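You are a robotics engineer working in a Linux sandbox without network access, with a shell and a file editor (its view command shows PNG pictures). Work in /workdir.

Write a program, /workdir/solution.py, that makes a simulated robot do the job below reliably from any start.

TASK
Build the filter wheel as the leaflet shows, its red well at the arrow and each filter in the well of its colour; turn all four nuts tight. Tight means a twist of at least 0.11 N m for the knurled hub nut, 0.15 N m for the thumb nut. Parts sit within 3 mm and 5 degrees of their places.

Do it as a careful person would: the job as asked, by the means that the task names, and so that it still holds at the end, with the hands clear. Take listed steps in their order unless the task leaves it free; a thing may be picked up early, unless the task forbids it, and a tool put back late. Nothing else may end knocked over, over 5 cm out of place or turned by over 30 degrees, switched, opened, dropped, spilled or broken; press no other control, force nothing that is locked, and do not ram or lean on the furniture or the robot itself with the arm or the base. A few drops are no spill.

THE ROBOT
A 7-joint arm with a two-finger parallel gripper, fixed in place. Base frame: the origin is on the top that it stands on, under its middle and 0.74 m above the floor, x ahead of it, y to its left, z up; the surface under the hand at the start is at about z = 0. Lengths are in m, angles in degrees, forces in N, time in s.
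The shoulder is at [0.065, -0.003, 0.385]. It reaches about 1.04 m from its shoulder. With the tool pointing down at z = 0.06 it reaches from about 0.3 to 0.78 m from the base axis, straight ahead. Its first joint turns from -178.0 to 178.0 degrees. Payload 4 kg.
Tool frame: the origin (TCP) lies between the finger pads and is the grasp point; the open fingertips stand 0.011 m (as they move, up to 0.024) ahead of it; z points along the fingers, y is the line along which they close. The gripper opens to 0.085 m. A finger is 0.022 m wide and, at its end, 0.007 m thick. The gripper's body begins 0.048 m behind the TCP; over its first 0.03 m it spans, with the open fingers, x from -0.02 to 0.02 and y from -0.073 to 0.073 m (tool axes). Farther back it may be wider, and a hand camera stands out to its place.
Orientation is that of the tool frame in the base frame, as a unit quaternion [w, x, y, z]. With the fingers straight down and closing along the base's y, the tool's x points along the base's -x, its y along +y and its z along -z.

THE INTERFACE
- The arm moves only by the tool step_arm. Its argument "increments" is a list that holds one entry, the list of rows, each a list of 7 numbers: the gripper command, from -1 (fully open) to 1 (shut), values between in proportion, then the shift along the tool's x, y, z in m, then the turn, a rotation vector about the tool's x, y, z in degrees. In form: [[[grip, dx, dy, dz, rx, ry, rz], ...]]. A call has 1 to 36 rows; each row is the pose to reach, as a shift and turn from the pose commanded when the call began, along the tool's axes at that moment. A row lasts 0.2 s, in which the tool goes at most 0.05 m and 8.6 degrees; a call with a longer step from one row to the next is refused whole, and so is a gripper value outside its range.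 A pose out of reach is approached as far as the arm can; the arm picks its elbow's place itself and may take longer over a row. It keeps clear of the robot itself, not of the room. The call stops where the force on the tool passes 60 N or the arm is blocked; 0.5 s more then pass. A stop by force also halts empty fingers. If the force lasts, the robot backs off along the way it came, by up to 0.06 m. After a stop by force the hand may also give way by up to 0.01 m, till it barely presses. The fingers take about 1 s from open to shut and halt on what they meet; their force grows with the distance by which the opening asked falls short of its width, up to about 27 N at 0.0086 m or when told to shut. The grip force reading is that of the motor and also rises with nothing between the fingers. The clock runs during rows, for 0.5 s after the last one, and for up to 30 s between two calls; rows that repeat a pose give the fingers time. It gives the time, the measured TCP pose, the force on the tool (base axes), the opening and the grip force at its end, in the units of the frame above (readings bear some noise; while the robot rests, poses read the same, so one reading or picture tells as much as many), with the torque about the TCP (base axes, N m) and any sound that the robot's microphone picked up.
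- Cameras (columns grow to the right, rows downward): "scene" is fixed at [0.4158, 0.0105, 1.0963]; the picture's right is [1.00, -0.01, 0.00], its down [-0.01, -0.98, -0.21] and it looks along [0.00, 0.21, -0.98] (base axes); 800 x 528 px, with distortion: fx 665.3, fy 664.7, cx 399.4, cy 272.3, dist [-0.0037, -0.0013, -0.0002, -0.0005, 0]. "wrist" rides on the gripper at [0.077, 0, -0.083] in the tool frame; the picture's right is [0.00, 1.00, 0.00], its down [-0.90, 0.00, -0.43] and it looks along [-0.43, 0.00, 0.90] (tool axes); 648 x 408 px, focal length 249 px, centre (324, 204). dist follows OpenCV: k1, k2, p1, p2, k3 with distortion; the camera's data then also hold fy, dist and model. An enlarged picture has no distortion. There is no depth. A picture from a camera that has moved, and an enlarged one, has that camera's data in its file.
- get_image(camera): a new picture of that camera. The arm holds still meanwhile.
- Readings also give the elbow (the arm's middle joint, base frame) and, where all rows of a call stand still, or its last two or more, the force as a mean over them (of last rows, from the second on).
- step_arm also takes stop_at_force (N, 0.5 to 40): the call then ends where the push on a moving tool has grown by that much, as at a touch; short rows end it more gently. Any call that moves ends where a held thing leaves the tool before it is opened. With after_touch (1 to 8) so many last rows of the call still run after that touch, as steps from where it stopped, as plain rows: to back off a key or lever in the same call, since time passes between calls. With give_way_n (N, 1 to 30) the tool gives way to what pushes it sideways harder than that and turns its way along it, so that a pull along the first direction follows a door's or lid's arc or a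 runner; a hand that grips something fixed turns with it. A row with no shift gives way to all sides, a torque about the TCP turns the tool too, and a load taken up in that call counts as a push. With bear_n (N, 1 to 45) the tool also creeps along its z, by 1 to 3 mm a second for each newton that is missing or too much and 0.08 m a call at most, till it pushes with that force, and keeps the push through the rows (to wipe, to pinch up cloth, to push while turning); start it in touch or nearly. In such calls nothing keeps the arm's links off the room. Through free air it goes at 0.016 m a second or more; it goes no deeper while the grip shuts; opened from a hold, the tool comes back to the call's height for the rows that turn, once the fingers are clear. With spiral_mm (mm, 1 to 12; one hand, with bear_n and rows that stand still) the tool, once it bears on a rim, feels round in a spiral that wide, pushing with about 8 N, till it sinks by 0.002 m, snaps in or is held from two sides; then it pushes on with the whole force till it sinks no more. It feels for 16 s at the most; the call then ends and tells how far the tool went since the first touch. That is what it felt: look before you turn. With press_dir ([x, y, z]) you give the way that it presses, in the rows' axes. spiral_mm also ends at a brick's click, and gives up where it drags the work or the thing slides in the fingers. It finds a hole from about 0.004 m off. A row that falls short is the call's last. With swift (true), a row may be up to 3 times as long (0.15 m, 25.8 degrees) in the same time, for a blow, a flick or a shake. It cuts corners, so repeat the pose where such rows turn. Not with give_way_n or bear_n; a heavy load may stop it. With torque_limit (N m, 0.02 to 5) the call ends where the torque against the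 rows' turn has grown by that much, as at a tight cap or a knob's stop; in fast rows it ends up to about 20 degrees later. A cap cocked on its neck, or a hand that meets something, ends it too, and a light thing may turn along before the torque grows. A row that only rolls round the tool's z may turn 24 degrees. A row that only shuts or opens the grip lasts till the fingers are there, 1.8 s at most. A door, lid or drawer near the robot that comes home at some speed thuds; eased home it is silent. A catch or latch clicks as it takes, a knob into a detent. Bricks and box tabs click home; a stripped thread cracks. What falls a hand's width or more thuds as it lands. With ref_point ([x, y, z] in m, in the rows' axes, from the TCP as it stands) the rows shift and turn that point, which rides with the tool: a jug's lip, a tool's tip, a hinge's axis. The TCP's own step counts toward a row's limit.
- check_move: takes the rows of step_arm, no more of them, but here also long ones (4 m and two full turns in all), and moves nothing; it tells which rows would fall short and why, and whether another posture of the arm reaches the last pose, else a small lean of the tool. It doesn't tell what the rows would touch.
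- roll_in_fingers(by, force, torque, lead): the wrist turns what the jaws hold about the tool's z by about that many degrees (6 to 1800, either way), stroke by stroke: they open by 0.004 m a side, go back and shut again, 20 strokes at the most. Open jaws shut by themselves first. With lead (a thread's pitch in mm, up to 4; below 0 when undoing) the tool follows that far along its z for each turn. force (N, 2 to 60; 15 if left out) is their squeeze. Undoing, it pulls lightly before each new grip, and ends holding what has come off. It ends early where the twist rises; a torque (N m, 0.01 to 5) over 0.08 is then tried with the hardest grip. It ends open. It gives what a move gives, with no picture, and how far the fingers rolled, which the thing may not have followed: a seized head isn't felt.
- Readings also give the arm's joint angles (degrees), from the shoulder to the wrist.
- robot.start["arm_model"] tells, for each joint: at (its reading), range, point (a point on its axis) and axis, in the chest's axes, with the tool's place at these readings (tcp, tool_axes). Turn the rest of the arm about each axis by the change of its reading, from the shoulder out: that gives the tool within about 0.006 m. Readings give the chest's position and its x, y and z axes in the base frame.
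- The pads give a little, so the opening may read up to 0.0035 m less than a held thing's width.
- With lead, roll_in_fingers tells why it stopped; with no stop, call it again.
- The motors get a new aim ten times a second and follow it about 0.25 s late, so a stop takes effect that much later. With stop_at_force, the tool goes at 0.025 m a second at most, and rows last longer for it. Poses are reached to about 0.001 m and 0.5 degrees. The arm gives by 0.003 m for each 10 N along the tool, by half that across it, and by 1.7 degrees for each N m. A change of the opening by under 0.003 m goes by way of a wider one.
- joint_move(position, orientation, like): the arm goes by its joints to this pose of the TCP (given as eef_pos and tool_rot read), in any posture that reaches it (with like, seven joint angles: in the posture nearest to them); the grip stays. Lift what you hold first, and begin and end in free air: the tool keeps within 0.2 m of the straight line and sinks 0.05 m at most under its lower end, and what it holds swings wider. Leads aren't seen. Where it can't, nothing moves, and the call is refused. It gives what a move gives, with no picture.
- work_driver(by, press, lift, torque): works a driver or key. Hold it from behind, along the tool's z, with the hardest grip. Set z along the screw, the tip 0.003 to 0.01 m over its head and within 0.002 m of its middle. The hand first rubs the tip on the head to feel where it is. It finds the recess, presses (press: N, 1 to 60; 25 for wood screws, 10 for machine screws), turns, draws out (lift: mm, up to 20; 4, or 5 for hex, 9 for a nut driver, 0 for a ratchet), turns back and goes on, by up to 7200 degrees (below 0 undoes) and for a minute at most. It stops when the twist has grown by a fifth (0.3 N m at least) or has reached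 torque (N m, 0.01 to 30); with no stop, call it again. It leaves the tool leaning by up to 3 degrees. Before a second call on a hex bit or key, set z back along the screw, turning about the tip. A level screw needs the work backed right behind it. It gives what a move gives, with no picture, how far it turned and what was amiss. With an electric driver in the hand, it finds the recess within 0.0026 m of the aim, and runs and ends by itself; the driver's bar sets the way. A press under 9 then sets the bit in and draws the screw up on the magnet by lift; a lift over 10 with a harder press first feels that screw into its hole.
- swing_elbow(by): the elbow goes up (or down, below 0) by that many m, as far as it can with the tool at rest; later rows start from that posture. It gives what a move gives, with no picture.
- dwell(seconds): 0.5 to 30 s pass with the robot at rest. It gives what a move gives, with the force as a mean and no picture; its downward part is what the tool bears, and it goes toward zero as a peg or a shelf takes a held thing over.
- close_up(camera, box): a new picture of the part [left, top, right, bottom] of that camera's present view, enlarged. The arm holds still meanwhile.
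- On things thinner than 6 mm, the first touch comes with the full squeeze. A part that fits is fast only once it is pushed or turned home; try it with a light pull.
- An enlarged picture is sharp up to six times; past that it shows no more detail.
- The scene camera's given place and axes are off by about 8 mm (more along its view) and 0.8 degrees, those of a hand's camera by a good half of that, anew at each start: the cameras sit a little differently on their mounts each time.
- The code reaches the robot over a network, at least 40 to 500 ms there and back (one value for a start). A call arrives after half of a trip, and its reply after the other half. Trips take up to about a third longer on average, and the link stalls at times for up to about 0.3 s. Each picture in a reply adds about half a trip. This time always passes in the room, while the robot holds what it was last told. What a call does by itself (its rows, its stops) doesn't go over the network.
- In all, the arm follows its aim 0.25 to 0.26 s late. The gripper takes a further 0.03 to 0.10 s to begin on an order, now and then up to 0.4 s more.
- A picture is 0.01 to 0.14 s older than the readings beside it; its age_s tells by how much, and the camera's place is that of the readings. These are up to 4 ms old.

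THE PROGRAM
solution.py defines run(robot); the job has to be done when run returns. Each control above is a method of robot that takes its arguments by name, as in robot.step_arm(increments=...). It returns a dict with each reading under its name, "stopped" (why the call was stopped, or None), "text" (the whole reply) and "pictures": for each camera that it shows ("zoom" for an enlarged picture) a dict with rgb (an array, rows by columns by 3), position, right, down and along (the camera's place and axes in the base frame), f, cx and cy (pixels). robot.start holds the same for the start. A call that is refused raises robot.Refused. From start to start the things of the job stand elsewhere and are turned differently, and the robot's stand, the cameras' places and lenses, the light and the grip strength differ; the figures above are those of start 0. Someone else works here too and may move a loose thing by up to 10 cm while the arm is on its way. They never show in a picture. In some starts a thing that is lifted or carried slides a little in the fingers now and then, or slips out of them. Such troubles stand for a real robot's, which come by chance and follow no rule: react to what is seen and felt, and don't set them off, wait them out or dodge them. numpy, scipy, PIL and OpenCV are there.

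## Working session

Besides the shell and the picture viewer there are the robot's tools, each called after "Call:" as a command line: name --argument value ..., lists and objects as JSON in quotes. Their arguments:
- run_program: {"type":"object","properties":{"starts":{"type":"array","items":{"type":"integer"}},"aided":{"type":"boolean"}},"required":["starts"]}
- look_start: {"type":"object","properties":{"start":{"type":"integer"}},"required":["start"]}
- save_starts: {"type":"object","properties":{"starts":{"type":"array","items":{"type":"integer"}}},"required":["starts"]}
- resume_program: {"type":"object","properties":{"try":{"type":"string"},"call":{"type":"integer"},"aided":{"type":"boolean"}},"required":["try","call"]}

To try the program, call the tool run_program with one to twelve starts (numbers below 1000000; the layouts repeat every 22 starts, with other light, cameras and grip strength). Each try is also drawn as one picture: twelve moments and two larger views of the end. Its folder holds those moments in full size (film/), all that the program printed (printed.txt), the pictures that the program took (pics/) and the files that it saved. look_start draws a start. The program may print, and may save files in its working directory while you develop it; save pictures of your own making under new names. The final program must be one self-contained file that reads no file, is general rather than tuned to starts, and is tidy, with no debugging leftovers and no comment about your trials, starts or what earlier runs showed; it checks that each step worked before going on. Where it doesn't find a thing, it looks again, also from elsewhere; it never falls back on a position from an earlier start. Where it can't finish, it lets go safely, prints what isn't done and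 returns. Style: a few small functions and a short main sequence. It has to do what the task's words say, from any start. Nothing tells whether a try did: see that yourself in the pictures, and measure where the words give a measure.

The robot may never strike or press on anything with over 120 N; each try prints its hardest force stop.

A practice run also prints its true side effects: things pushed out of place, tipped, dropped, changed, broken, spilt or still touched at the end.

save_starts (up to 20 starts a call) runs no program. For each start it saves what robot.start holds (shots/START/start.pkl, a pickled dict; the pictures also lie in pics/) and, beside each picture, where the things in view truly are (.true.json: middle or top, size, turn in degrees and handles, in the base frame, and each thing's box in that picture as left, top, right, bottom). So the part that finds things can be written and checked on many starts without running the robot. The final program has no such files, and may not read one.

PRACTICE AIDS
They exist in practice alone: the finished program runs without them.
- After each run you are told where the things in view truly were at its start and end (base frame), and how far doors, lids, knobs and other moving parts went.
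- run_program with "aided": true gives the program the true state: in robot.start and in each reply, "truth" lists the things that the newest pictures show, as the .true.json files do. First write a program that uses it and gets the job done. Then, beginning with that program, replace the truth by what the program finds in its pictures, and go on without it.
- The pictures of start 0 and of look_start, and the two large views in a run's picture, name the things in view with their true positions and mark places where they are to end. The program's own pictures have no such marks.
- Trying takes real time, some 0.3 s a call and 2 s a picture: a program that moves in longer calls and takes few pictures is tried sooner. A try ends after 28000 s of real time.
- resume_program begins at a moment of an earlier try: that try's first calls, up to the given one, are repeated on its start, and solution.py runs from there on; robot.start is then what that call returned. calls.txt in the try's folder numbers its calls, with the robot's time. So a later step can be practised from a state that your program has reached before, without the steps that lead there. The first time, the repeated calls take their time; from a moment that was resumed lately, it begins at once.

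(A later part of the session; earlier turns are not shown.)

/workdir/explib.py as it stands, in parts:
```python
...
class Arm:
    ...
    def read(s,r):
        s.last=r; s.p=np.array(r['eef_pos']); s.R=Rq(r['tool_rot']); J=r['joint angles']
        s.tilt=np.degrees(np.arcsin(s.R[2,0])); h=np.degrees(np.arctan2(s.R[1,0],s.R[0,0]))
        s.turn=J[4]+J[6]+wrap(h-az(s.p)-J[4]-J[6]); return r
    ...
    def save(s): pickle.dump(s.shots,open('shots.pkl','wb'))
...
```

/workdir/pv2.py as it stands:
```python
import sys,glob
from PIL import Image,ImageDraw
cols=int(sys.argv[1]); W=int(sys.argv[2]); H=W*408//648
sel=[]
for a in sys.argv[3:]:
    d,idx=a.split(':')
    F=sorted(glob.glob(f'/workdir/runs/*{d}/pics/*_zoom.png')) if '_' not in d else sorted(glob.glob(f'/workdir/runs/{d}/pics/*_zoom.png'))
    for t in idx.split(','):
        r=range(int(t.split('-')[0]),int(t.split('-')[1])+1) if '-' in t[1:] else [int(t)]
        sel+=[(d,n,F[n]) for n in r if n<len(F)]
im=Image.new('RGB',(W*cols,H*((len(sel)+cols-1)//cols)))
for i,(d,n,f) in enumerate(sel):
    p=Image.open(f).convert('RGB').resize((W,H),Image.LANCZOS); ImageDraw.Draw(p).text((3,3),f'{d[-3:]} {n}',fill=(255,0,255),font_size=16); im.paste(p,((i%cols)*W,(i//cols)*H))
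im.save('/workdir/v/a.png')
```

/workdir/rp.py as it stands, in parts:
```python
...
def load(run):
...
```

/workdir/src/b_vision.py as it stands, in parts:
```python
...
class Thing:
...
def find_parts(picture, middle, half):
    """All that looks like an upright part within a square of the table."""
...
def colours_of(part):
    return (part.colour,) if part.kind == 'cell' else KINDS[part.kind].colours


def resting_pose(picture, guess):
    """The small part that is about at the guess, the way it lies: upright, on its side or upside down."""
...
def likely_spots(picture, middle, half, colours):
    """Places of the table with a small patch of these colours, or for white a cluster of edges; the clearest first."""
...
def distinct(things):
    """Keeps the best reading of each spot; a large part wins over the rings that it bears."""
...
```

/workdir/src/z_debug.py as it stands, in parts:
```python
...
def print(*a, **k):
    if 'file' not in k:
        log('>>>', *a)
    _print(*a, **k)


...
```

View /workdir/v/a.png

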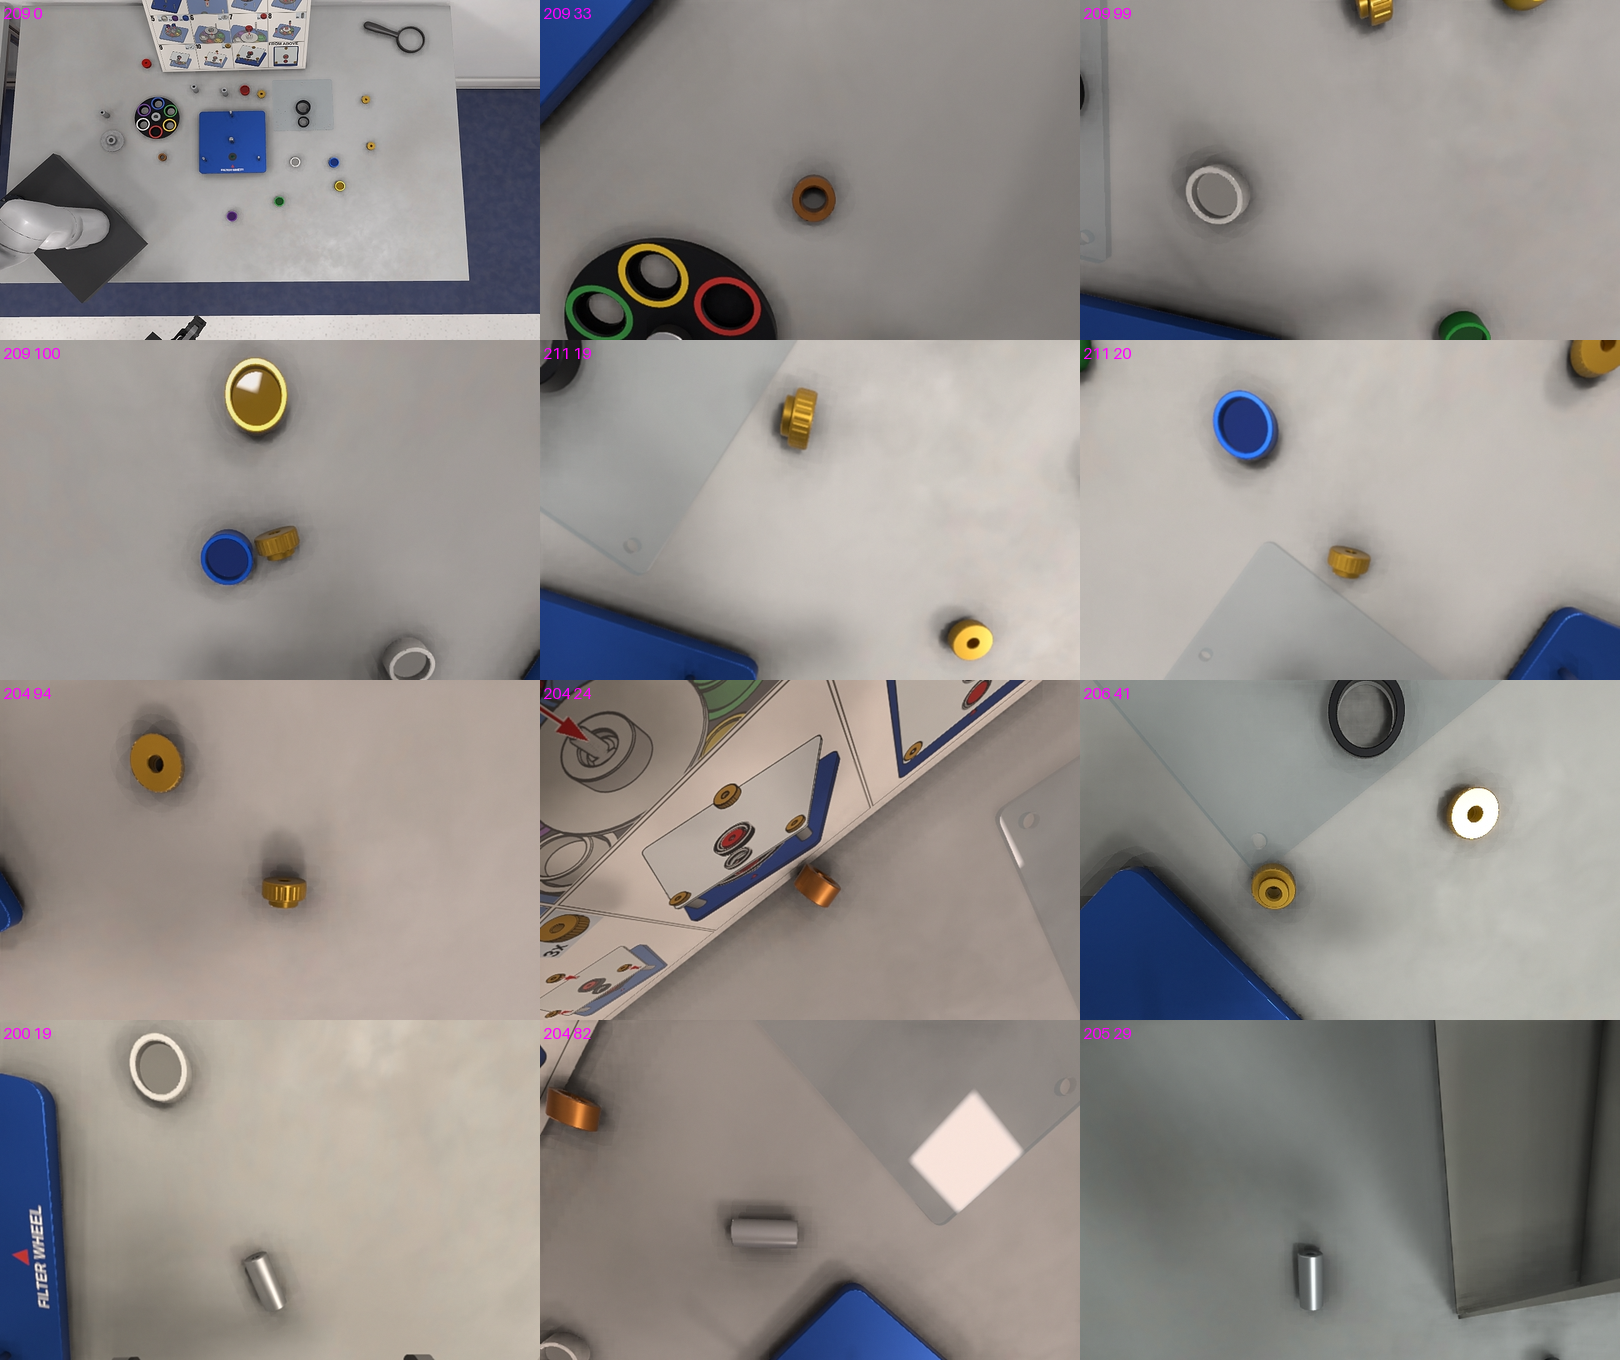

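```bash
cd /workdir && cat dev.py; cat > t1.py <<'EOF'
exec(open('rp.py').read())
log=print
cases=[('017_start211',20,'thumb nut',(0.625,0.234)),('017_start204',94,'thumb nut',(0.615,0.133)),('017_start206',41,'thumb nut',(0.619,0.248)),('017_start209',100,'thumb nut',(0.626,-0.323)),
('017_start200',19,'spacer',(0.332,-0.186)),('017_start204',82,'spacer',(0.486,0.38)),('017_start205',29,'spacer',(0.163,0.539)),('017_start202',21,'hub nut',(0.341,0.121)),('017_start209',33,'bush',(0.307,0.037))]
for run,i,kind,xy in cases:
    P=load(run); p=P(i); m=np.r_[xy,0]
    print('---',run,i,kind)
    th=find_parts(p,m,0.16)
    for t in distinct(th): print('   up',t.kind,t.colour,t.pose,round(t.score,2))
    s=Thing(kind,m,None,0,90)
    sp=likely_spots(p,m,0.16,colours_of(s))
    print('   spots',sp[:6,:2].tolist())
    for q in sp[:4]:
        r=resting_pose(p,Thing(kind,q,None,0,90)); print('     ->',r.pose,r.lean,round(r.score,2))
EOF
python3 t1.py
```

```text
import pickle,glob,time,sys,os
exec(''.join(open(f).read() for f in sorted(glob.glob('/workdir/src/[ab]_*.py'))))
np.set_printoptions(precision=4,suppress=True,linewidth=200)
def Rq(q): return Rotation.from_quat([q[1],q[2],q[3],q[0]]).as_matrix()
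def pic(s,m=np.zeros(6)):
    if s['tag'] in('tile','scene2'): return Picture(s,s['position'])
    return Picture(s,np.array(s['eef'])+Rq(s['rot'])@[0.0769,0,-0.083],m)
NAME={'bronze bush':'bush','filter wheel':'wheel','filter cell':'cell','clamp disc':'disc','knurled hub nut':'hub nut','spacer sleeve':'spacer','wheel cover':'cover','thumb nut':'thumb nut','wheel base':'base','leaflet':'leaflet','magnifying glass':'leaflet'}
def truths(S):
    out=[]
    for t in S[0]['all']:
        c=np.array(t['centre']); k=NAME[t['name']]
        if k=='cover': c=c+turned([0,-0.009,0],t['yaw'])
        if k=='base': c=c+turned([0,-0.0016,0],t['yaw'])
        if not any(k==o[0] and apart(c,o[1])<0.005 for o in out): out.append((k,np.array([c[0],c[1],t['yaw']])))
    return out
RUNS=sorted(glob.glob('/workdir/runs/00[89]_*/shots.pkl'))
--- 017_start211 20 thumb nut
   up cell blue [0.695  0.1942 0.    ] 0.89
   up cell white [0.625  0.2322 0.    ] 0.56
   spots [[0.6240000000000001, 0.23617036148313011], [0.559, 0.10117036148313]]
  rest thumb nut [0.624  0.2362 0.    ] [(0, 57, 0.57), (55, 65, 0.59), (90, 109, 0.92), (180, 55, 0.47)]
     -> [  0.6247   0.2332 -80.    ] 90 0.92
  rest thumb nut [0.559  0.1012 0.    ] [(0, 295, 0.64), (55, 290, 0.45), (90, 244, 0.36), (180, 267, 0.43)]
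     -> [0.5596 0.1012 0.    ] 0 0.64
--- 017_start204 94 thumb nut
   up thumb nut yellow [0.575  0.2015 0.    ] 0.78
   up cell white [0.616  0.1315 0.    ] 0.55
   spots [[0.5750000000000001, 0.20249334007435052], [0.6160000000000001, 0.1284933400743505]]
  rest thumb nut [0.575  0.2025 0.    ] [(0, 199, 1.07), (55, 169, 0.74), (90, 103, 0.42), (180, 159, 0.59)]
     -> [0.5753 0.2019 0.    ] 0 1.07
  rest thumb nut [0.616  0.1285 0.    ] [(0, 67, 0.64), (55, 67, 0.58), (90, 101, 0.84), (180, 62, 0.5)]
     -> [ 0.6163  0.1308 71.5   ] 90 0.84
--- 017_start206 41 thumb nut
   up thumb nut white [0.694 0.244 0.   ] 0.85
   up thumb nut yellow [0.591 0.272 0.   ] 0.69
   spots [[0.5920000000000001, 0.27400000000000013], [0.6900000000000002, 0.24900000000000014]]
  rest thumb nut [0.592 0.274 0.   ] [(0, 142, 0.91), (55, 142, 0.84), (90, 84, 0.54), (180, 160, 0.86)]
     -> [0.5907 0.2731 0.    ] 180 0.86
  rest thumb nut [0.69  0.249 0.   ] [(0, 78, 0.89), (55, 35, 0.46), (90, 12, 0.3), (180, 52, 0.52)]
     -> [0.6943 0.244  0.    ] 0 0.89
--- 017_start209 100 thumb nut
   up cell blue [ 0.6511 -0.3252  0.    ] 0.91
   up cell yellow [ 0.6001 -0.3812  0.    ] 0.78
   up bush yellow [ 0.6231 -0.3162  0.    ] 0.44
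   spots [[0.6000677039073585, -0.3792020619649887], [0.6240677039073586, -0.3182020619649886]]
  rest thumb nut [ 0.6001 -0.3792  0.    ] [(0, 141, 0.8), (55, 132, 0.64), (90, 95, 0.47), (180, 95, 0.39)]
     -> [ 0.5998 -0.3818  0.    ] 0 0.8
  rest thumb nut [ 0.6241 -0.3182  0.    ] [(0, 49, 0.48), (55, 54, 0.5), (90, 103, 0.88), (180, 61, 0.5)]
     -> [   0.6228   -0.3206 -103.    ] 90 0.88
--- 017_start200 19 spacer
   up cell white [ 0.421 -0.182  0.   ] 0.81
   spots [[0.30000000000000016, -0.16599999999999981], [0.40700000000000025, -0.18899999999999983], [0.42000000000000026, -0.11899999999999977], [0.3360000000000002, -0.02699999999999969], [0.4320000000000003, -0.16999999999999982], [0.3630000000000002, -0.2729999999999999]]
  rest spacer [ 0.3   -0.166  0.   ] [(0, -3, 0.26), (90, 31, 0.55)]
     -> [  0.2956  -0.157  162.5   ] 90 0.55
  rest spacer [ 0.407 -0.189  0.   ] [(0, -7, 0.21), (90, -6, 0.25)]
     -> [  0.4172  -0.1854 114.    ] 90 0.25
  rest spacer [ 0.42  -0.119  0.   ] [(0, -20, 0.06), (90, -12, 0.2)]
     -> [  0.4278  -0.126  -44.5   ] 90 0.2
  rest spacer [ 0.336 -0.027  0.   ] [(0, -52, -0.02), (90, -26, 0.12)]
     -> [  0.3261  -0.0328 133.    ] 90 0.12
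--- 017_start204 82 spacer
   up bush yellow [0.447 0.499 0.   ] 0.46
   spots [[0.41000000000000003, 0.3510000000000001], [0.32599999999999996, 0.4490000000000002], [0.4620000000000001, 0.40800000000000014], [0.4830000000000001, 0.271], [0.4830000000000001, 0.28500000000000003], [0.4640000000000001, 0.5080000000000002]]
  rest spacer [0.41  0.351 0.   ] [(0, -25, 0.13), (90, -12, 0.2)]
     -> [  0.4202   0.352  184.5   ] 90 0.2
  rest spacer [0.326 0.449 0.   ] [(0, -29, 0.1), (90, -8, 0.23)]
     -> [  0.317    0.4473 100.    ] 90 0.23
  rest spacer [0.462 0.408 0.   ] [(0, -5, 0.24), (90, 27, 0.53)]
     -> [  0.4637   0.3997 -50.    ] 90 0.53
  rest spacer [0.483 0.271 0.   ] [(0, -20, 0.16), (90, -8, 0.24)]
     -> [  0.485    0.2737 -90.    ] 90 0.24
--- 017_start205 29 spacer
   spots [[0.298, 0.5274942106174814], [0.298, 0.5604942106174813], [0.297, 0.5934942106174814], [0.212, 0.5014942106174813], [0.136, 0.5114942106174813], [0.278, 0.4314942106174812]]
  rest spacer [0.298  0.5275 0.    ] [(0, -51, -0.05), (90, -19, 0.15)]
     -> [ 0.2887  0.5265 98.5   ] 90 0.15
  rest spacer [0.298  0.5605 0.    ] [(0, -51, -0.05), (90, -16, 0.16)]
     -> [ 0.2878  0.5652 91.    ] 90 0.16
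  rest spacer [0.297  0.5935 0.    ] [(0, -46, -0.02), (90, -15, 0.17)]
     -> [ 0.2868  0.6003 91.    ] 90 0.17
  rest spacer [0.212  0.5015 0.    ] [(0, -11, 0.16), (90, -18, 0.15)]
     -> [0.2213 0.4922 0.    ] 0 0.16
--- 017_start202 21 hub nut
   up bush yellow [0.4389 0.1079 0.    ] 0.84
   up spacer white [0.3579 0.1059 0.    ] 0.83
   up disc white [0.3379 0.1279 0.    ] 0.33
   spots [[0.34089178006656196, 0.11990160408895287]]
  rest hub nut [0.3409 0.1199 0.    ] [(0, 32, 0.39), (40, 41, 0.44), (90, 103, 0.87), (180, 34, 0.37)]
     -> [ 0.3422  0.121  21.5   ] 90 0.87
--- 017_start209 33 bush
   up bush orange [0.306 0.037 0.   ] 0.86
   up cover black [ 0.341  0.102 75.   ] 0.48
   up thumb nut white [0.383 0.088 0.   ] 0.58
   up spacer white [0.4   0.101 0.   ] 0.36
   spots [[0.30600000000000016, 0.03803729809287803], [0.39800000000000024, 0.1040372980928781], [0.3750000000000002, 0.08503729809287808]]
  rest bush [0.306 0.038 0.   ] [(0, 115, 1.03), (90, 24, 0.42)]
     -> [0.3057 0.0373 0.    ] 0 1.03
  rest bush [0.398 0.104 0.   ] [(0, -89, 0.1), (90, -65, -0.05)]
     -> [  0.3902   0.1096 -35.5   ] 90 -0.05
  rest bush [0.375 0.085 0.   ] [(0, -47, 0.31), (90, -13, 0.27)]
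     -> [  0.3729   0.0952 -30.    ] 90 0.27
```

```bash
cd /workdir && ls runs/017_start209 runs/017_start209/film; sed -n 150,160p runs/017_start209/calls.txt | cut -c1-400; grep calibration runs/017_start209/log.txt; cat runs/017_start209/pics/$(ls runs/017_start209/pics | grep json | sed -n 72p) | head -30; python3 pv2.py 2 800 017_start209:69,70,0
```

```text
runs/017_start209:
calls.txt
film
film.png
log.txt
pics
printed.txt
solution.py

runs/017_start209/film:
00_0s.png
01_28s.png
02_52s.png
03_75s.png
04_102s.png
05_133s.png
06_156s.png
07_198s.png
08_245s.png
09_308s.png
10_385s.png
11_474s.png
150 239.4 s step_arm
151 240.8 s step_arm
152 240.9 s close_up
153 242.3 s step_arm
154 242.6 s check_move
155 245.3 s step_arm
156 245.4 s close_up
157 245.6 s close_up
158 246.7 s step_arm
159 247.6 s step_arm
160 247.7 s close_up
[21/14] calibration [ 0.317  2.67   8.852 -0.102 -6.414 -3.88 ] [  0.479  -0.073 -43.932] -0.0006 0.9649 5
{"position": [0.383, -0.3034, 1.0785], "right": [0.6999, -0.7143, 0.0], "down": [-0.7076, -0.6933, -0.1363], "along": [0.0974, 0.0954, -0.9907], "f": 561.3, "cx": 398.8, "cy": 270.4, "age_s": 0.114}
```

View /workdir/v/a.png

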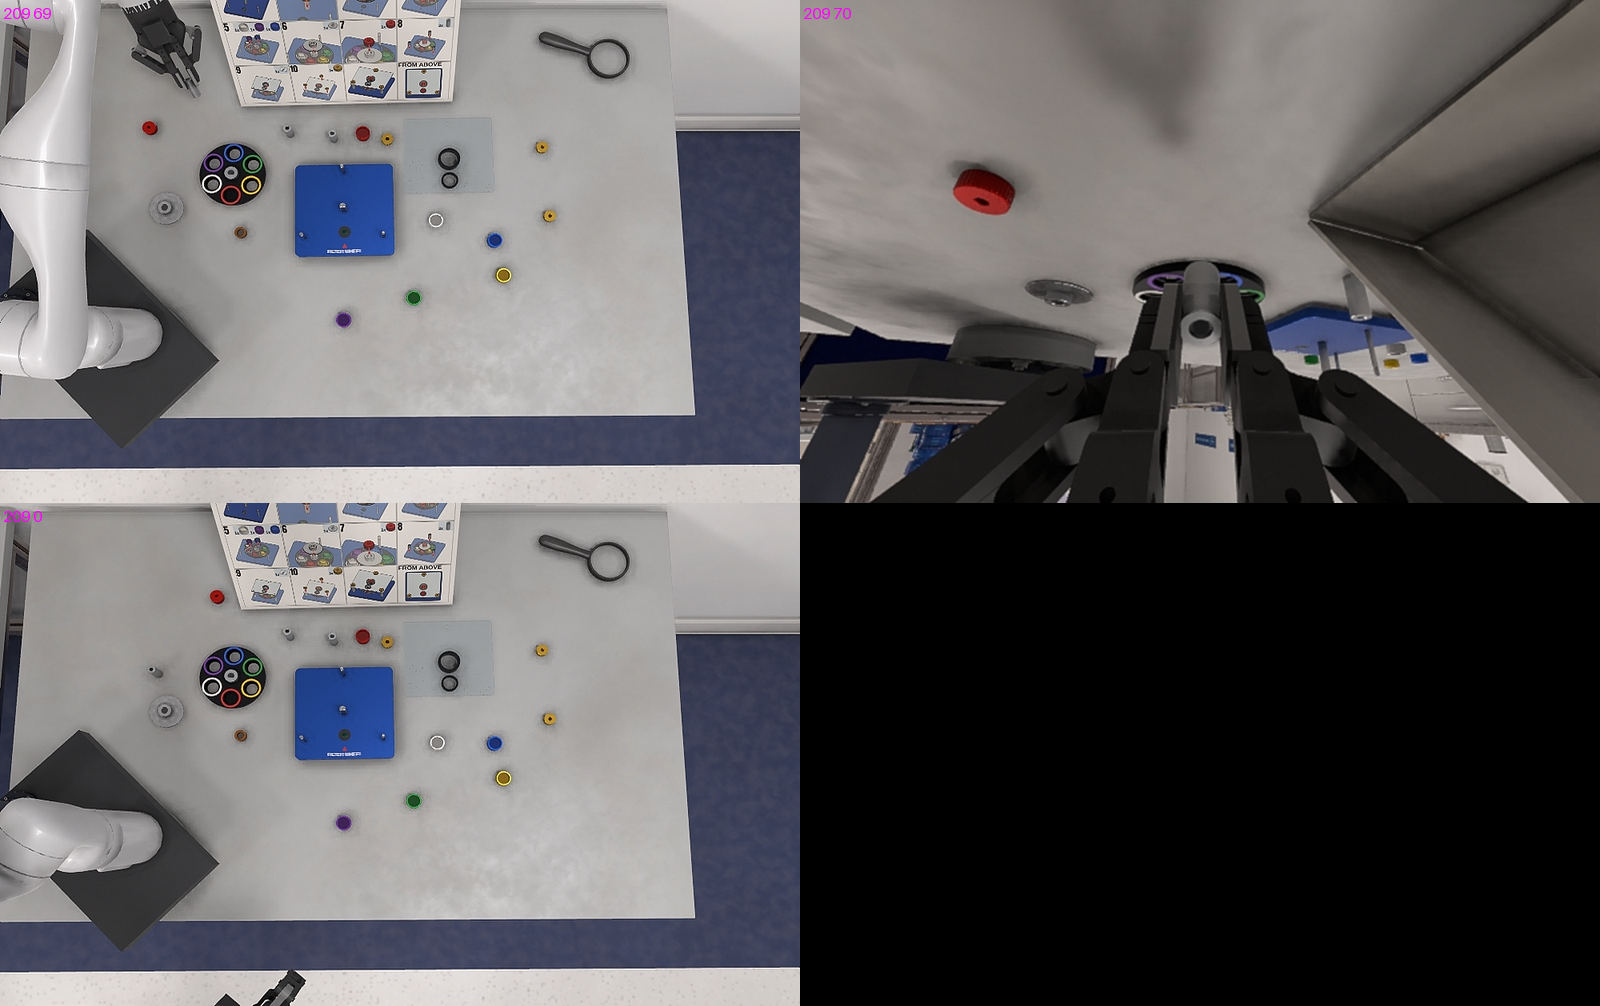

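```bash
cd /workdir && tail -8 runs/017_start202/log.txt | cut -c1-250; cat runs/017_start202/printed.txt | tail -20; tail -5 runs/017_start202/calls.txt;  python3 - <<'EOF'
from PIL import Image
import glob
F=sorted(glob.glob('/workdir/runs/017_start202/film/*.png'))
ims=[Image.open(f).convert('RGB') for f in F[-2:]]
P=sorted(glob.glob('/workdir/runs/017_start202/pics/*_zoom.png'))
ims+=[Image.open(P[i]).convert('RGB') for i in (73,81)]
W,H=700,460
im=Image.new('RGB',(2*W,2*H))
for i,p in enumerate(ims): im.paste(p.resize((W,H)),((i%2)*W,(i//2)*H))
im.save('/workdir/v/a.png')
EOF
```

```text
[389/120]   rest thumb nut [0.733 0.15  0.   ] [(0, 144, 1.07), (55, 120, 0.78), (90, 56, 0.43), (180, 97, 0.56)]
[389/120]   sight thumb nut [ 0.061 -0.286  0.     0.   ] 0.6519
[389/120] located thumb nut yellow [ 0.196 -0.034 -6.695] [732.952 150.518   0.   ] 0.8275 lean 0 floor 0.0 TRUE thumb nut [0.733, 0.15, 0.007] tilt 0 yaw 171.0
[392/121]   sight thumb nut [-0.383  0.243  0.     0.   ] 0.5627
[394/121] picked [ 0.69  12.608  0.028  0.     0.   ] err [0.848 0.182 0.066] width 0.0208 to 0 0
[395/122]   sight thumb nut [-0.47  -0.006  0.     0.   ] 0.5469
[396/122] RECOVERED thumb nut 670.5
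[399/122] set down [ 0.691 12.611  0.029  0.     0.   ] True [ 0.733  0.151 -0.   ] lift 0.001
thumb nut: a move ended short (stopped in row 1: the held thing left the tool; the commanded pose is now the measured one) 458.9 [0.774 0.241 0.088] 0.0001
Traceback (most recent call last):
  File "solution.py", line 1644, in run
    park(arm, -85)
    ~~~~^^^^^^^^^^
  File "solution.py", line 1025, in park
    arm.move(Pose.from_polar(min(here[0], 0.6), here[1], max(here[2], 0.22), np.clip(here[3], -150, 150), here[4]),
    ~~~~~~~~^^^^^^^^^^^^^^^^^^^^^^^^^^^^^^^^^^^^^^^^^^^^^^^^^^^^^^^^^^^^^^^^^^^^^^^^^^^^^^^^^^^^^^^^^^^^^^^^^^^^^^^
  File "solution.py", line 831, in move
    self.follow(self.steps(waypoints, step))
    ~~~~~~~~~~~^^^^^^^^^^^^^^^^^^^^^^^^^^^^^
  File "solution.py", line 827, in follow
    raise Setback(f'a move ended short ({stopped})')
<run_path>.Setback: a move ended short (None)
400 677.3 s step_arm
401 678.5 s step_arm
402 679.7 s step_arm
403 681.4 s step_arm
404 687.6 s step_arm
```

View /workdir/v/a.png

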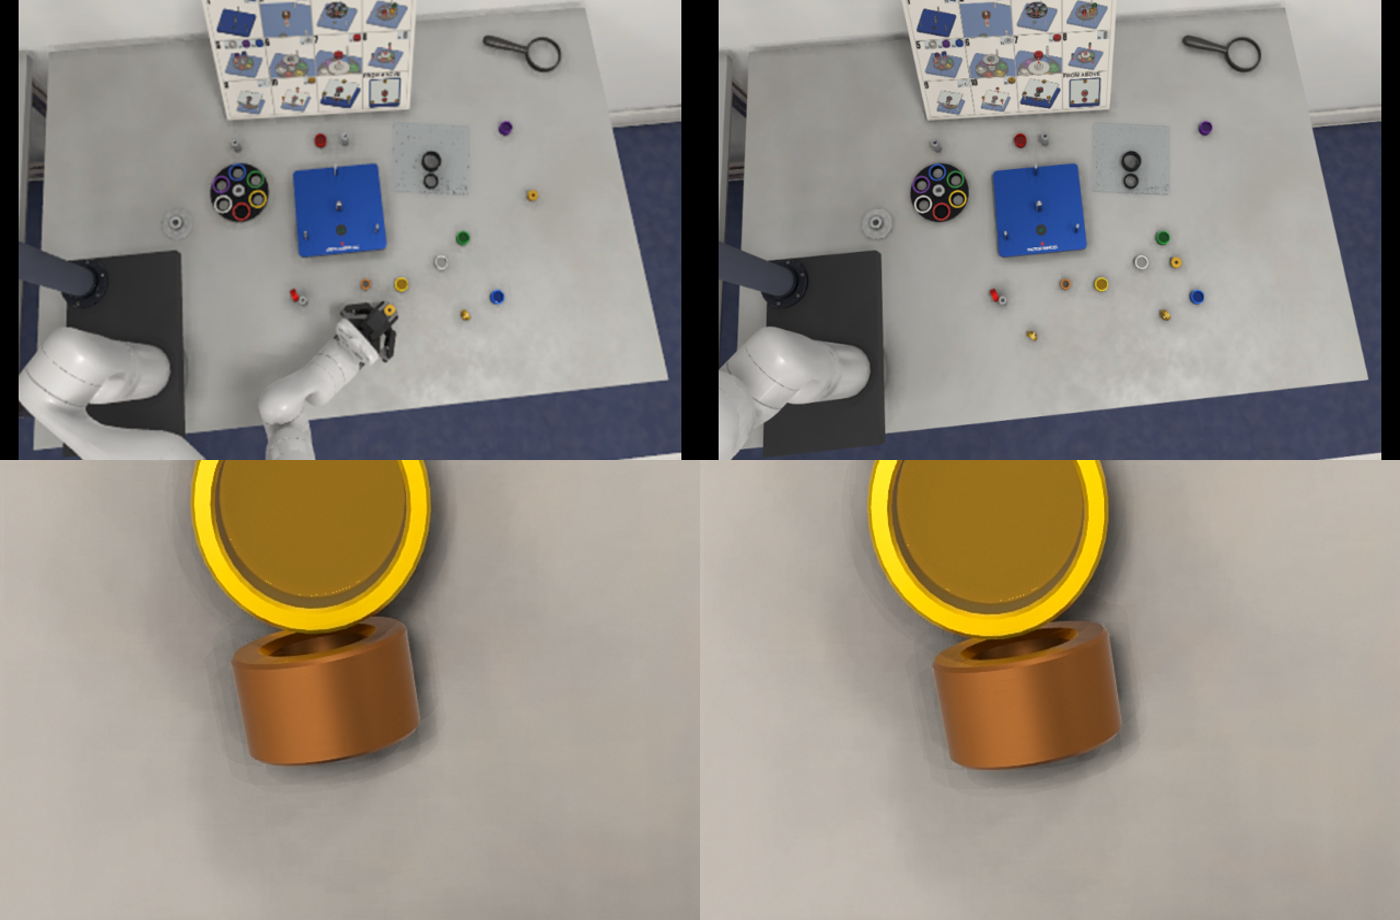

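```bash
cd /workdir && grep -E "roll|TORQUE" runs/016_start*/log.txt | cut -c1-210 | head -50; ls runs | tail -30 | tr '\n' ' '
```

```text
runs/016_start102/log.txt:[319/108]   roll 930.0 None [0.449 0.305 0.091] -209.9522 None
runs/016_start102/log.txt:[320/108]   roll 890.0 None [0.45  0.305 0.089] -200.1195 None
runs/016_start102/log.txt:[321/108]   roll 336.0 the twist at the wrist rose to the torque asked for [0.449 0.305 0.088] -131.896 None
runs/016_start102/log.txt:[324/108]   TORQUE 0.16 None
runs/016_start102/log.txt:[489/161]   roll 920.0 None [0.451 0.383 0.091] -199.4497 None
runs/016_start102/log.txt:[490/161]   roll 900.0 None [0.45  0.383 0.09 ] -200.0658 None
runs/016_start102/log.txt:[491/161]   roll 335.0 the twist at the wrist rose to the torque asked for [0.45  0.383 0.089] -155.9352 None
runs/016_start102/log.txt:[494/161]   TORQUE 0.2 None
runs/016_start102/log.txt:[741/245]   roll 940.0 None [0.371 0.249 0.09 ] -219.8198 None
runs/016_start102/log.txt:[742/245]   roll 900.0 None [0.37  0.249 0.087] -220.0275 None
runs/016_start102/log.txt:[743/245]   roll 336.0 the twist at the wrist rose to the torque asked for [0.37  0.249 0.086] -148.3094 None
runs/016_start102/log.txt:[746/245]   TORQUE 0.2 None
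runs/016_start103/log.txt:[338/129]   roll 940.0 None [0.42  0.005 0.092] -219.7585 None
runs/016_start103/log.txt:[339/129]   roll 900.0 None [0.419 0.006 0.089] -220.2337 None
runs/016_start103/log.txt:[340/129]   roll 333.0 the twist at the wrist rose to the torque asked for [0.419 0.005 0.089] -143.616 None
runs/016_start103/log.txt:[343/129]   TORQUE 0.16 stopped in row 4: the torque grew by the amount asked; the commanded pose is now the measured one
runs/016_start103/log.txt:[472/176]   roll 940.0 None [0.47  0.065 0.09 ] -220.0899 None
runs/016_start103/log.txt:[473/176]   roll 900.0 None [0.471 0.065 0.088] -220.7764 None
runs/016_start103/log.txt:[474/176]   roll 335.0 the twist at the wrist rose to the torque asked for [0.47  0.065 0.087] -140.8272 None
runs/016_start103/log.txt:[477/176]   TORQUE 0.2 None
runs/016_start103/log.txt:[514/187]   roll 960.0 None [0.328 0.013 0.089] -240.1977 None
runs/016_start103/log.txt:[515/187]   roll 810.0 None [0.327 0.012 0.085] -330.5685 None
runs/016_start103/log.txt:[516/187]   roll 413.0 the twist at the wrist rose to the torque asked for [0.327 0.011 0.084] -147.8075 None
runs/016_start103/log.txt:[519/187]   TORQUE 0.2 None
runs/016_start103/log.txt:[540/194]   roll 940.0 None [ 0.442 -0.086  0.089] -220.153 None
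runs/016_start103/log.txt:[541/194]   roll 900.0 None [ 0.442 -0.086  0.087] -220.5628 None
runs/016_start103/log.txt:[542/194]   roll 336.0 the twist at the wrist rose to the torque asked for [ 0.442 -0.086  0.085] -171.6682 None
runs/016_start103/log.txt:[545/194]   TORQUE 0.2 None
runs/016_start104/log.txt:[287/99]   roll 930.0 None [0.464 0.294 0.091] -209.8688 None
runs/016_start104/log.txt:[288/99]   roll 890.0 None [0.465 0.295 0.09 ] -200.4154 None
runs/016_start104/log.txt:[289/99]   roll 336.0 the twist at the wrist rose to the torque asked for [0.465 0.295 0.089] -131.195 None
runs/016_start104/log.txt:[292/99]   TORQUE 0.16 None
runs/016_start104/log.txt:[445/146]   roll 920.0 None [0.461 0.371 0.092] -200.0513 None
runs/016_start104/log.txt:[446/146]   roll 900.0 None [0.461 0.371 0.09 ] -200.8053 None
runs/016_start104/log.txt:[447/146]   roll 335.0 the twist at the wrist rose to the torque asked for [0.461 0.372 0.089] -155.7028 None
runs/016_start104/log.txt:[450/146]   TORQUE 0.2 None
runs/016_start104/log.txt:[488/157]   roll 940.0 None [0.391 0.236 0.09 ] -220.1748 None
runs/016_start104/log.txt:[489/157]   roll 900.0 None [0.391 0.236 0.088] -220.5956 None
runs/016_start104/log.txt:[490/157]   roll 335.0 the twist at the wrist rose to the torque asked for [0.391 0.237 0.088] -145.4237 None
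runs/016_start104/log.txt:[493/157]   TORQUE 0.2 None
runs/016_start104/log.txt:[528/174]   roll 920.0 None [0.54  0.241 0.089] -200.3549 None
runs/016_start104/log.txt:[529/174]   roll 900.0 None [0.541 0.241 0.087] -200.9023 None
runs/016_start104/log.txt:[530/174]   roll 335.0 the twist at the wrist rose to the torque asked for [0.541 0.241 0.086] -155.8185 None
runs/016_start104/log.txt:[533/174]   TORQUE 0.2 None
runs/016_start105/log.txt:[332/119]   roll 940.0 None [0.386 0.211 0.09 ] -219.6608 None
runs/016_start105/log.txt:[333/119]   roll 900.0 None [0.387 0.211 0.088] -219.7255 None
runs/016_start105/log.txt:[334/119]   roll 307.0 the twist at the wrist rose to the torque asked for [0.386 0.211 0.089] -113.1864 None
runs/016_start105/log.txt:[337/119]   TORQUE 0.16 stopped in row 3: the torque grew by the amount asked; the commanded pose is now the measured one
runs/016_start105/log.txt:[524/185]   roll 930.0 None [0.463 0.196 0.091] -210.1482 None
runs/016_start105/log.txt:[525/185]   roll 900.0 None [0.463 0.196 0.089] -210.5457 None
011_start2 012_start2 013_start13 014_start100 014_start101 015_start101 016_start102 016_start103 016_start104 016_start105 016_start106 016_start107 016_start108 016_start109 016_start111 016_start112 016_start113 016_start114 017_start200 017_start201 017_start202 017_start203 017_start204 017_start205 017_start206 017_start207 017_start208 017_start209 017_start211 017_start212 
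```

```bash
cd /workdir && sed -n 286,293p runs/016_start104/calls.txt && cat > solution.py <<'EOF'
import numpy as np
def nut(robot):
    r = robot.get_image(camera='wrist')
    return [(t['centre'], t['yaw']) for t in r.get('truth', []) if 'nut' in t['name'] and t['centre'][2] > 0.05]
def rows(robot, g, a, **k):
    return robot.step_arm(increments=[[[g, 0, 0, 0, 0, 0, x] for x in a]], **k)
def probe(robot, n, d):
    r = rows(robot, 1, [0, 0, 0])
    print('closed', r['width'], r['grip_force'], r['ft_torque'], nut(robot))
    for k in range(n):
        r = rows(robot, 1, [d, d, d])
        ts = [robot.dwell(seconds=0.5)['ft_torque'][2] for _ in range(3)]
        print(k, r['ft_torque'], np.round(np.mean(ts), 3), r['joint angles'][6], nut(robot) if k % 3 == 2 else '')
def run(robot):
    print(robot.start['text'][:900])
    g = 1 - 2 * robot.start['width'] / 0.0853
    rows(robot, g, [-20, -40, -60, -60])
    print(nut(robot))
    probe(robot, 15, 1.5)
    rows(robot, g, [0, 0, 0])
    r = robot.roll_in_fingers(by=360, torque=0.3, lead=1.0)
    print(r['fingers rolled'], r['stopped'], r.get('sound'), nut(robot))
    rows(robot, g, [-20, -40, -60, -60])
    probe(robot, 9, 1.5)
    rows(robot, g, [0, 0, 0])
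EOF
```

```text
286 392.1 s step_arm
287 455.8 s roll_in_fingers
288 527.6 s roll_in_fingers
289 568.0 s roll_in_fingers
290 569.6 s step_arm
291 571.0 s step_arm
292 576.0 s step_arm
293 577.3 s step_arm
```

Call:
resume_program --try "016_start104" --call 289 --aided true

```text
start 104: the program ran to its end; ended at 525 s after 115 calls; force stops 0; side effects: none; picture: runs/018_start104/film.png
truly, at the start (base frame, m): wheel base middle [0.465, 0.296, 0.035], turned 1.0 degrees; bronze bush middle [0.479, 0.089, 0.006], turned -35.0 degrees; filter wheel middle [0.22, 0.347, 0.009], turned 121.0 degrees; filter cell middle [0.798, 0.345, 0.008], turned 94.0 degrees; filter cell middle [0.504, 0.453, 0.008], turned -46.0 degrees; filter cell middle [0.447, 0.147, 0.008], turned -54.0 degrees; filter cell middle [0.784, 0.242, 0.008], turned -15.0 degrees; filter cell middle [0.676, 0.199, 0.008], turned 171.0 degrees; filter cell middle [0.597, 0.156, 0.008], turned 34.0 degrees; clamp disc middle [0.026, 0.326, 0.007], turned 134.0 degrees; spacer sleeve middle [0.102, 0.379, 0.019], turned 33.0 degrees; spacer sleeve middle [0.112, 0.48, 0.019], turned -30.0 degrees; spacer sleeve middle [0.346, 0.447, 0.019], turned 151.0 degrees; wheel cover middle [0.675, 0.411, 0.009], turned 0.0 degrees; knurled hub nut middle [0.391, 0.147, 0.006], turned 91.0 degrees; thumb nut middle [0.656, 0.254, 0.007], turned 90.0 degrees
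truly, at the end (base frame, m): wheel base middle [0.465, 0.296, 0.035], turned 1.0 degrees; bronze bush middle [0.465, 0.296, 0.022], turned -7.0 degrees; filter wheel middle [0.545, 0.316, 0.025], turned -72.0 degrees; filter cell middle [0.798, 0.345, 0.008], turned 94.0 degrees; filter cell middle [0.504, 0.453, 0.008], turned -46.0 degrees; filter cell middle [0.447, 0.147, 0.008], turned -54.0 degrees; filter cell middle [0.784, 0.242, 0.008], turned -15.0 degrees; filter cell middle [0.602, 0.195, 0.008], turned 165.0 degrees; filter cell middle [0.597, 0.156, 0.008], turned 34.0 degrees; clamp disc middle [0.026, 0.326, 0.007], turned 134.0 degrees; spacer sleeve middle [0.102, 0.379, 0.019], turned 33.0 degrees; spacer sleeve middle [0.112, 0.48, 0.019], turned -30.0 degrees; spacer sleeve middle [0.346, 0.447, 0.019], turned 151.0 degrees; wheel cover middle [0.675, 0.411, 0.009], turned 0.0 degrees; knurled hub nut middle [0.391, 0.147, 0.006], turned 91.0 degrees; thumb nut middle [0.656, 0.254, 0.007], turned 90.0 degrees
t: 404.6
eef_pos: [0.465, 0.2939, 0.1157]
tool_rot: [0.002, 0.954, 0.301, 0.003]
contact_force: [-0.8, -0.8, -0.4]
mean force: [-0.14, -0.17, 0.01]
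ft_torque: [0.0, 0.02, -0.02]
width: 0.0
grip_force: 21.9
joint angles: [42.9, 46.8, 10.9, 95.8, -12.3, 38.2, 9.3]
elbow: [0.2874, 0.2053, 0.6706]
chest position: [-0.0001, -0.0001, 0.3849]
chest axes: [[1.0, 0.0, 0.0], [0.0, 1.0, 0.0], [0.0, 0.0, 1.0]]
fingers rolled: 0.0
strokes: 0
stopped: the jaws are shut, and hold nothing
[]
closed 0.0 21.5 [0.05, 0.01, 0.02] []
0 [-0.02, -0.01, -0.01] -0.007 52.4 
1 [0.03, 0.01, -0.04] 0.003 51.1 
2 [0.02, 0.01, -0.01] 0.02 50.1 []
3 [0.02, 0.01, 0.03] -0.013 49.1 
4 [0.0, 0.0, 0.03] -0.003 47.7 
5 [-0.01, 0.0, 0.01] -0.02 46.7 []
6 [0.0, -0.02, 0.0] 0.007 45.7 
7 [0.03, 0.02, -0.04] 0.007 44.4 
8 [-0.03, 0.0, -0.03] -0.003 43.5 []
9 [-0.01, 0.03, -0.01] 0.007 42.2 
10 [0.03, 0.04, 0.0] -0.017 41.1 
11 [0.02, -0.01, 0.02] -0.013 39.9 []
12 [0.0, 0.06, 0.02] 0.013 38.8 
13 [0.0, 0.01, -0.03] 0.01 37.6 
14 [-0.01, -0.01, 0.01] -0.003 36.5 []
0.0 the jaws are shut, and hold nothing None []
closed 0.0 22.3 [-0.02, 0.02, 0.0] []
0 [-0.01, 0.03, 0.02] 0.01 79.4 
1 [-0.02, 0.01, 0.01] 0.01 78.1 
2 [-0.01, 0.01, 0.05] -0.01 77.2 []
3 [0.0, 0.02, -0.04] -0.007 75.9 
4 [-0.04, -0.01, 0.04] 0.0 74.9 
5 [0.0, 0.0, 0.01] 0.007 73.4 []
6 [0.02, 0.0, 0.02] 0.02 72.4 
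7 [-0.02, 0.0, 0.01] 0.0 71.2 
8 [-0.01, 0.0, -0.01] 0.007 70.4 []
```

```bash
cd /workdir && for f in runs/01[0-6]_start*/log.txt; do b=$(grep calibration $f | tail -1 | sed 's/.*\] \[\(.*\)\].*/\1/'); grep -H ">>>" $f | grep -v "is built" | sed "s/runs\///; s/\/log.txt//; s/a move ended short//; s/; the commanded pose is now the measured one//; s/\$/ base $b/" | cut -c1-200; done | head -70; grep -h "located \(cover\|wheel\)" runs/016*/log.txt | awk '{print $3, $NF}' | tr '\n' ';'
```

```text
011_start0:>>> yellow cell: it does not go in 199.8 [0.389 0.269 0.118] 0.0275 base  0.351  0.29  -0.114
011_start0:>>> spacer: it slid in the fingers 654.7 [0.278 0.238 0.124] 0.0157 base  0.351  0.29  -0.114
011_start0:>>> spacer: it slid in the fingers 681.1 [0.276 0.236 0.121] 0.0153 base  0.351  0.29  -0.114
011_start0:>>> spacer: it slid in the fingers 708.2 [0.276 0.236 0.123] 0.0156 base  0.351  0.29  -0.114
011_start0:>>> spacer: it slid in the fingers 735.5 [0.276 0.235 0.122] 0.0157 base  0.351  0.29  -0.114
011_start0:>>> spacer: it slid in the fingers 763.1 [0.276 0.234 0.124] 0.016 base  0.351  0.29  -0.114
011_start0:>>> spacer: it slid in the fingers 833.0 [0.426 0.234 0.122] 0.015 base  0.351  0.29  -0.114
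011_start0:>>> spacer: it slid in the fingers 862.1 [0.426 0.235 0.123] 0.0148 base  0.351  0.29  -0.114
011_start0:>>> cover: it slid in the fingers 927.7 [0.351 0.29  0.108] 0.0426 base  0.351  0.29  -0.114
011_start0:>>> cover: it slid in the fingers 955.2 [0.35  0.29  0.108] 0.0425 base  0.351  0.29  -0.114
011_start0:>>> cover: it slid in the fingers 983.4 [0.35  0.29  0.109] 0.042 base  0.351  0.29  -0.114
011_start0:>>> cover: it slid in the fingers 1011.1 [0.35  0.29  0.108] 0.0415 base  0.351  0.29  -0.114
011_start13:>>> bush: it slid in the fingers 63.5 [0.399 0.3   0.104] 0.0214 base 0.399 0.299 1.21 
011_start13:>>> spacer: it slid in the fingers 660.5 [0.396 0.378 0.125] 0.0147 base 0.399 0.299 1.21 
011_start13:>>> spacer: it slid in the fingers 688.6 [0.398 0.378 0.123] 0.0159 base 0.399 0.299 1.21 
011_start13:>>> spacer: it slid in the fingers 750.7 [0.328 0.244 0.122] 0.0159 base 0.399 0.299 1.21 
011_start13:>>> spacer: it slid in the fingers 780.9 [0.327 0.244 0.121] 0.0155 base 0.399 0.299 1.21 
011_start13:>>> spacer: it slid in the fingers 844.2 [0.475 0.246 0.123] 0.0161 base 0.399 0.299 1.21 
011_start13:>>> cover: it slid in the fingers 914.0 [0.399 0.301 0.107] 0.0413 base 0.399 0.299 1.21 
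011_start13:>>> cover: it slid in the fingers 944.9 [0.399 0.299 0.109] 0.0409 base 0.399 0.299 1.21 
011_start15:>>> yellow cell: it does not go in 265.5 [ 0.435 -0.036  0.118] 0.0275 base   0.42    0.006 -40.489
011_start15:>>> white cell: the fingers missed it 368.3 [ 0.46  -0.301  0.032] 0.0279 base   0.42    0.006 -40.489
011_start15:>>> spacer: it slid in the fingers 773.7 [0.471 0.066 0.122] 0.0149 base   0.42    0.006 -40.489
011_start15:>>> spacer: it slid in the fingers 905.8 [ 0.441 -0.086  0.124] 0.015 base   0.42    0.006 -40.489
011_start15:>>> spacer: it slid in the fingers 935.2 [ 0.441 -0.087  0.123] 0.0148 base   0.42    0.006 -40.489
011_start15:>>> spacer: it slid in the fingers 963.7 [ 0.441 -0.085  0.123] 0.0147 base   0.42    0.006 -40.489
011_start15:>>> spacer: it slid in the fingers 991.3 [ 0.441 -0.084  0.121] 0.0149 base   0.42    0.006 -40.489
011_start15:>>> spacer: it slid in the fingers 1019.8 [ 0.441 -0.087  0.123] 0.0149 base   0.42    0.006 -40.489
011_start15:>>> cover: it slid in the fingers 1081.2 [0.419 0.007 0.108] 0.0426 base   0.42    0.006 -40.489
011_start2:>>> bush: the fingers missed it 65.7 [0.147 0.015 0.029] 0.0001 base   0.448   0.002 -45.243
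011_start2:>>> Stopped at the bush: it is nowhere to be found. Not done: bush, wheel, green cell, yellow cell, red cell, white cell, purple cell, blue cell, disc, hub nut, spacer, spacer, spacer, cove
012_start2:>>> [0.158 0.017 0.043] 0.965 -32.0479 0.0321 base 
012_start2:>>> [('bronze bush', [0.061, 0.038, 0.006])] base 
012_start2:>>> [] base 
012_start2:>>> [] base 
012_start2:>>> [] base 
012_start2:>>> [] base 
014_start100:[357/117] >>> cover: it is no longer where it was seen 670.9 [0.618 0.368 0.048] 0.0523 base  0.385  0.294 -0.237
015_start101:[0/-1] >>> t: 575.7 base 
015_start101:[0/-1] >>> start [([0.4, 0.299, 0.037], 2.0), ([0.4, 0.299, 0.066], 48.0)] [   0.453   41.385    0.09  -150.352    0.346] base 
015_start101:[2/-1] >>> gripped [([0.4, 0.299, 0.037], 2.0), ([0.4, 0.299, 0.066], 48.0)] -30.2641 0.0256 base 
015_start101:[3/-1] >>> 0.06 stopped in row 2: the torque grew by the amount asked [0.02, 0.03, -0.05] [0.04, 0.01, -0.07] -30.6 [([0.4, 0.299, 0.037], 2.0), ([0.4, 0.299, 0.066], 47.0)] base 
015_start101:[6/-1] >>> 0.09 stopped in row 3: the torque grew by the amount asked [-0.01, 0.02, -0.07] [0.05, -0.03, -0.03] -30.6 [([0.4, 0.299, 0.037], 2.0), ([0.4, 0.299, 0.066], 46.0)] base 
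015_start101:[9/-1] >>> 0.12 stopped in row 2: the torque grew by the amount asked [-0.02, -0.02, -0.04] [-0.01, 0.02, -0.04] -30.9 [([0.4, 0.299, 0.037], 2.0), ([0.4, 0.299, 0.066], 46.0)] base 
015_start101:[12/-1] >>> 0.15 stopped in row 3: the torque grew by the amount asked [0.02, 0.0, -0.02] [0.03, 0.02, -0.05] -31.2 [([0.4, 0.299, 0.037], 2.0), ([0.4, 0.299, 0.066], 46.0)] base 
015_start101:[15/-1] >>> 0.18 stopped in row 3: the torque grew by the amount asked [-0.03, -0.02, -0.02] [0.03, 0.0, -0.04] -31.7 [([0.4, 0.299, 0.037], 2.0), ([0.4, 0.299, 0.066], 46.0)] base 
015_start101:[18/-1] >>> 0.22 stopped in row 3: the torque grew by the amount asked [0.05, 0.04, -0.08] [0.0, -0.01, -0.04] -31.9 [([0.4, 0.299, 0.037], 2.0), ([0.4, 0.299, 0.066], 46.0)] base 
016_start102:[96/37] >>> green cell:  (stopped in row 1: the held thing left the tool) 175.9 [0.642 0.241 0.09 ] 0.0 base  0.448  0.305 -1.425
016_start102:[137/52] >>> yellow cell: it slid in the fingers 230.9 [0.487 0.284 0.119] 0.0274 base  0.448  0.305 -1.425
016_start102:[427/141] >>> thumb nut:  (stopped in row 1: the held thing left the tool) 845.0 [0.65  0.04  0.087] 0.0002 base  0.448  0.305 -1.425
016_start102:[463/152] >>> thumb nut:  (stopped in row 1: the held thing left the tool) 895.3 [0.629 0.393 0.087] 0.0 base  0.448  0.305 -1.425
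016_start102:[512/168] >>> thumb nut: it slid in the fingers 1133.3 [0.374 0.252 0.114] 0.0213 base  0.448  0.305 -1.425
016_start102:[539/176] >>> thumb nut:  (None) 1188.4 [0.369 0.246 0.134] 0.021 base  0.448  0.305 -1.425
016_start102:[574/186] >>> thumb nut: it does not go in 1239.0 [0.37  0.25  0.139] 0.021 base  0.448  0.305 -1.425
016_start102:[589/191] >>> thumb nut: it is no longer where it was seen 1258.2 [0.286 0.24  0.049] 0.0329 base  0.448  0.305 -1.425
016_start102:[600/196] >>> thumb nut: it is no longer where it was seen 1270.2 [0.287 0.242 0.046] 0.0329 base  0.448  0.305 -1.425
016_start102:[631/206] >>> thumb nut: it does not go in 1312.4 [0.371 0.247 0.141] 0.0211 base  0.448  0.305 -1.425
016_start102:[665/216] >>> thumb nut: it does not go in 1360.0 [0.371 0.249 0.139] 0.0213 base  0.448  0.305 -1.425
016_start102:[685/222] >>> thumb nut:  (stopped in row 1: the held thing left the tool) 1386.6 [0.287 0.241 0.089] 0.0 base  0.448  0.305 -1.425
016_start102:[798/268] >>> Stopped at the thumb nut: it is nowhere to be found. Not done: thumb nut base  0.448  0.305 -1.425
016_start103:[88/40] >>> wheel:  (stopped in row 1: the held thing left the tool) 159.9 [0.267 0.259 0.095] 0.0 base   0.42    0.006 -40.332
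016_start103:[189/74] >>> white cell:  (stopped in row 2: the held thing left the tool) 304.6 [ 0.466 -0.281  0.095] 0.0 base   0.42    0.006 -40.332
016_start104:[97/39] >>> yellow cell: it is no longer where it was seen 151.4 [0.503 0.454 0.05 ] 0.0385 base 0.465 0.295 1.209
016_start104:[315/106] >>> spacer:  (None) 626.1 [0.461 0.371 0.134] 0.0147 base 0.465 0.295 1.209
016_start105:[177/67] >>> red cell: it is no longer where it was seen 276.7 [0.549 0.293 0.049] 0.0384 base    0.387    0.211 -101.262
016_start105:[188/72] >>> red cell: it is no longer where it was seen 287.9 [0.549 0.293 0.048] 0.0377 base    0.387    0.211 -101.262
016_start105:[457/162] >>> thumb nut:  (stopped in row 1: the held thing left the tool) 812.5 [0.767 0.291 0.088] 0.0 base    0.387    0.211 -101.262
016_start105:[477/169] >>> thumb nut:  (stopped in row 1: the held thing left the tool) 830.8 [0.724 0.159 0.089] 0.0 base    0.387    0.211 -101.262
016_start105:[497/176] >>> thumb nut:  (stopped in row 2: the held thing left the tool) 848.6 [0.652 0.117 0.09 ] 0.0 base    0.387    0.211 -101.262
016_start105:[581/208] >>> Stopped at the thumb nut: it is nowhere to be found. Not done: thumb nut, thumb nut base    0.387    0.211 -101.262
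wheel 0.9074;cover 0.679;wheel 0.9132;wheel 0.8943;wheel 0.9156;cover 0.6129;wheel 0.8321;cover 0.6397;cover 0.8024;wheel 0.8151;cover 0.7043;wheel 0.9554;wheel 0.9829;cover 0.71;wheel 0.6901;cover 0.7637;wheel 1.0194;cover 0.6783;wheel 0.8491;cover 0.7607;wheel 0.8685;cover 0.8504;wheel 0.6934;cover 0.7926;cover 0.6592;wheel 0.7766;cover 0.7311;
```

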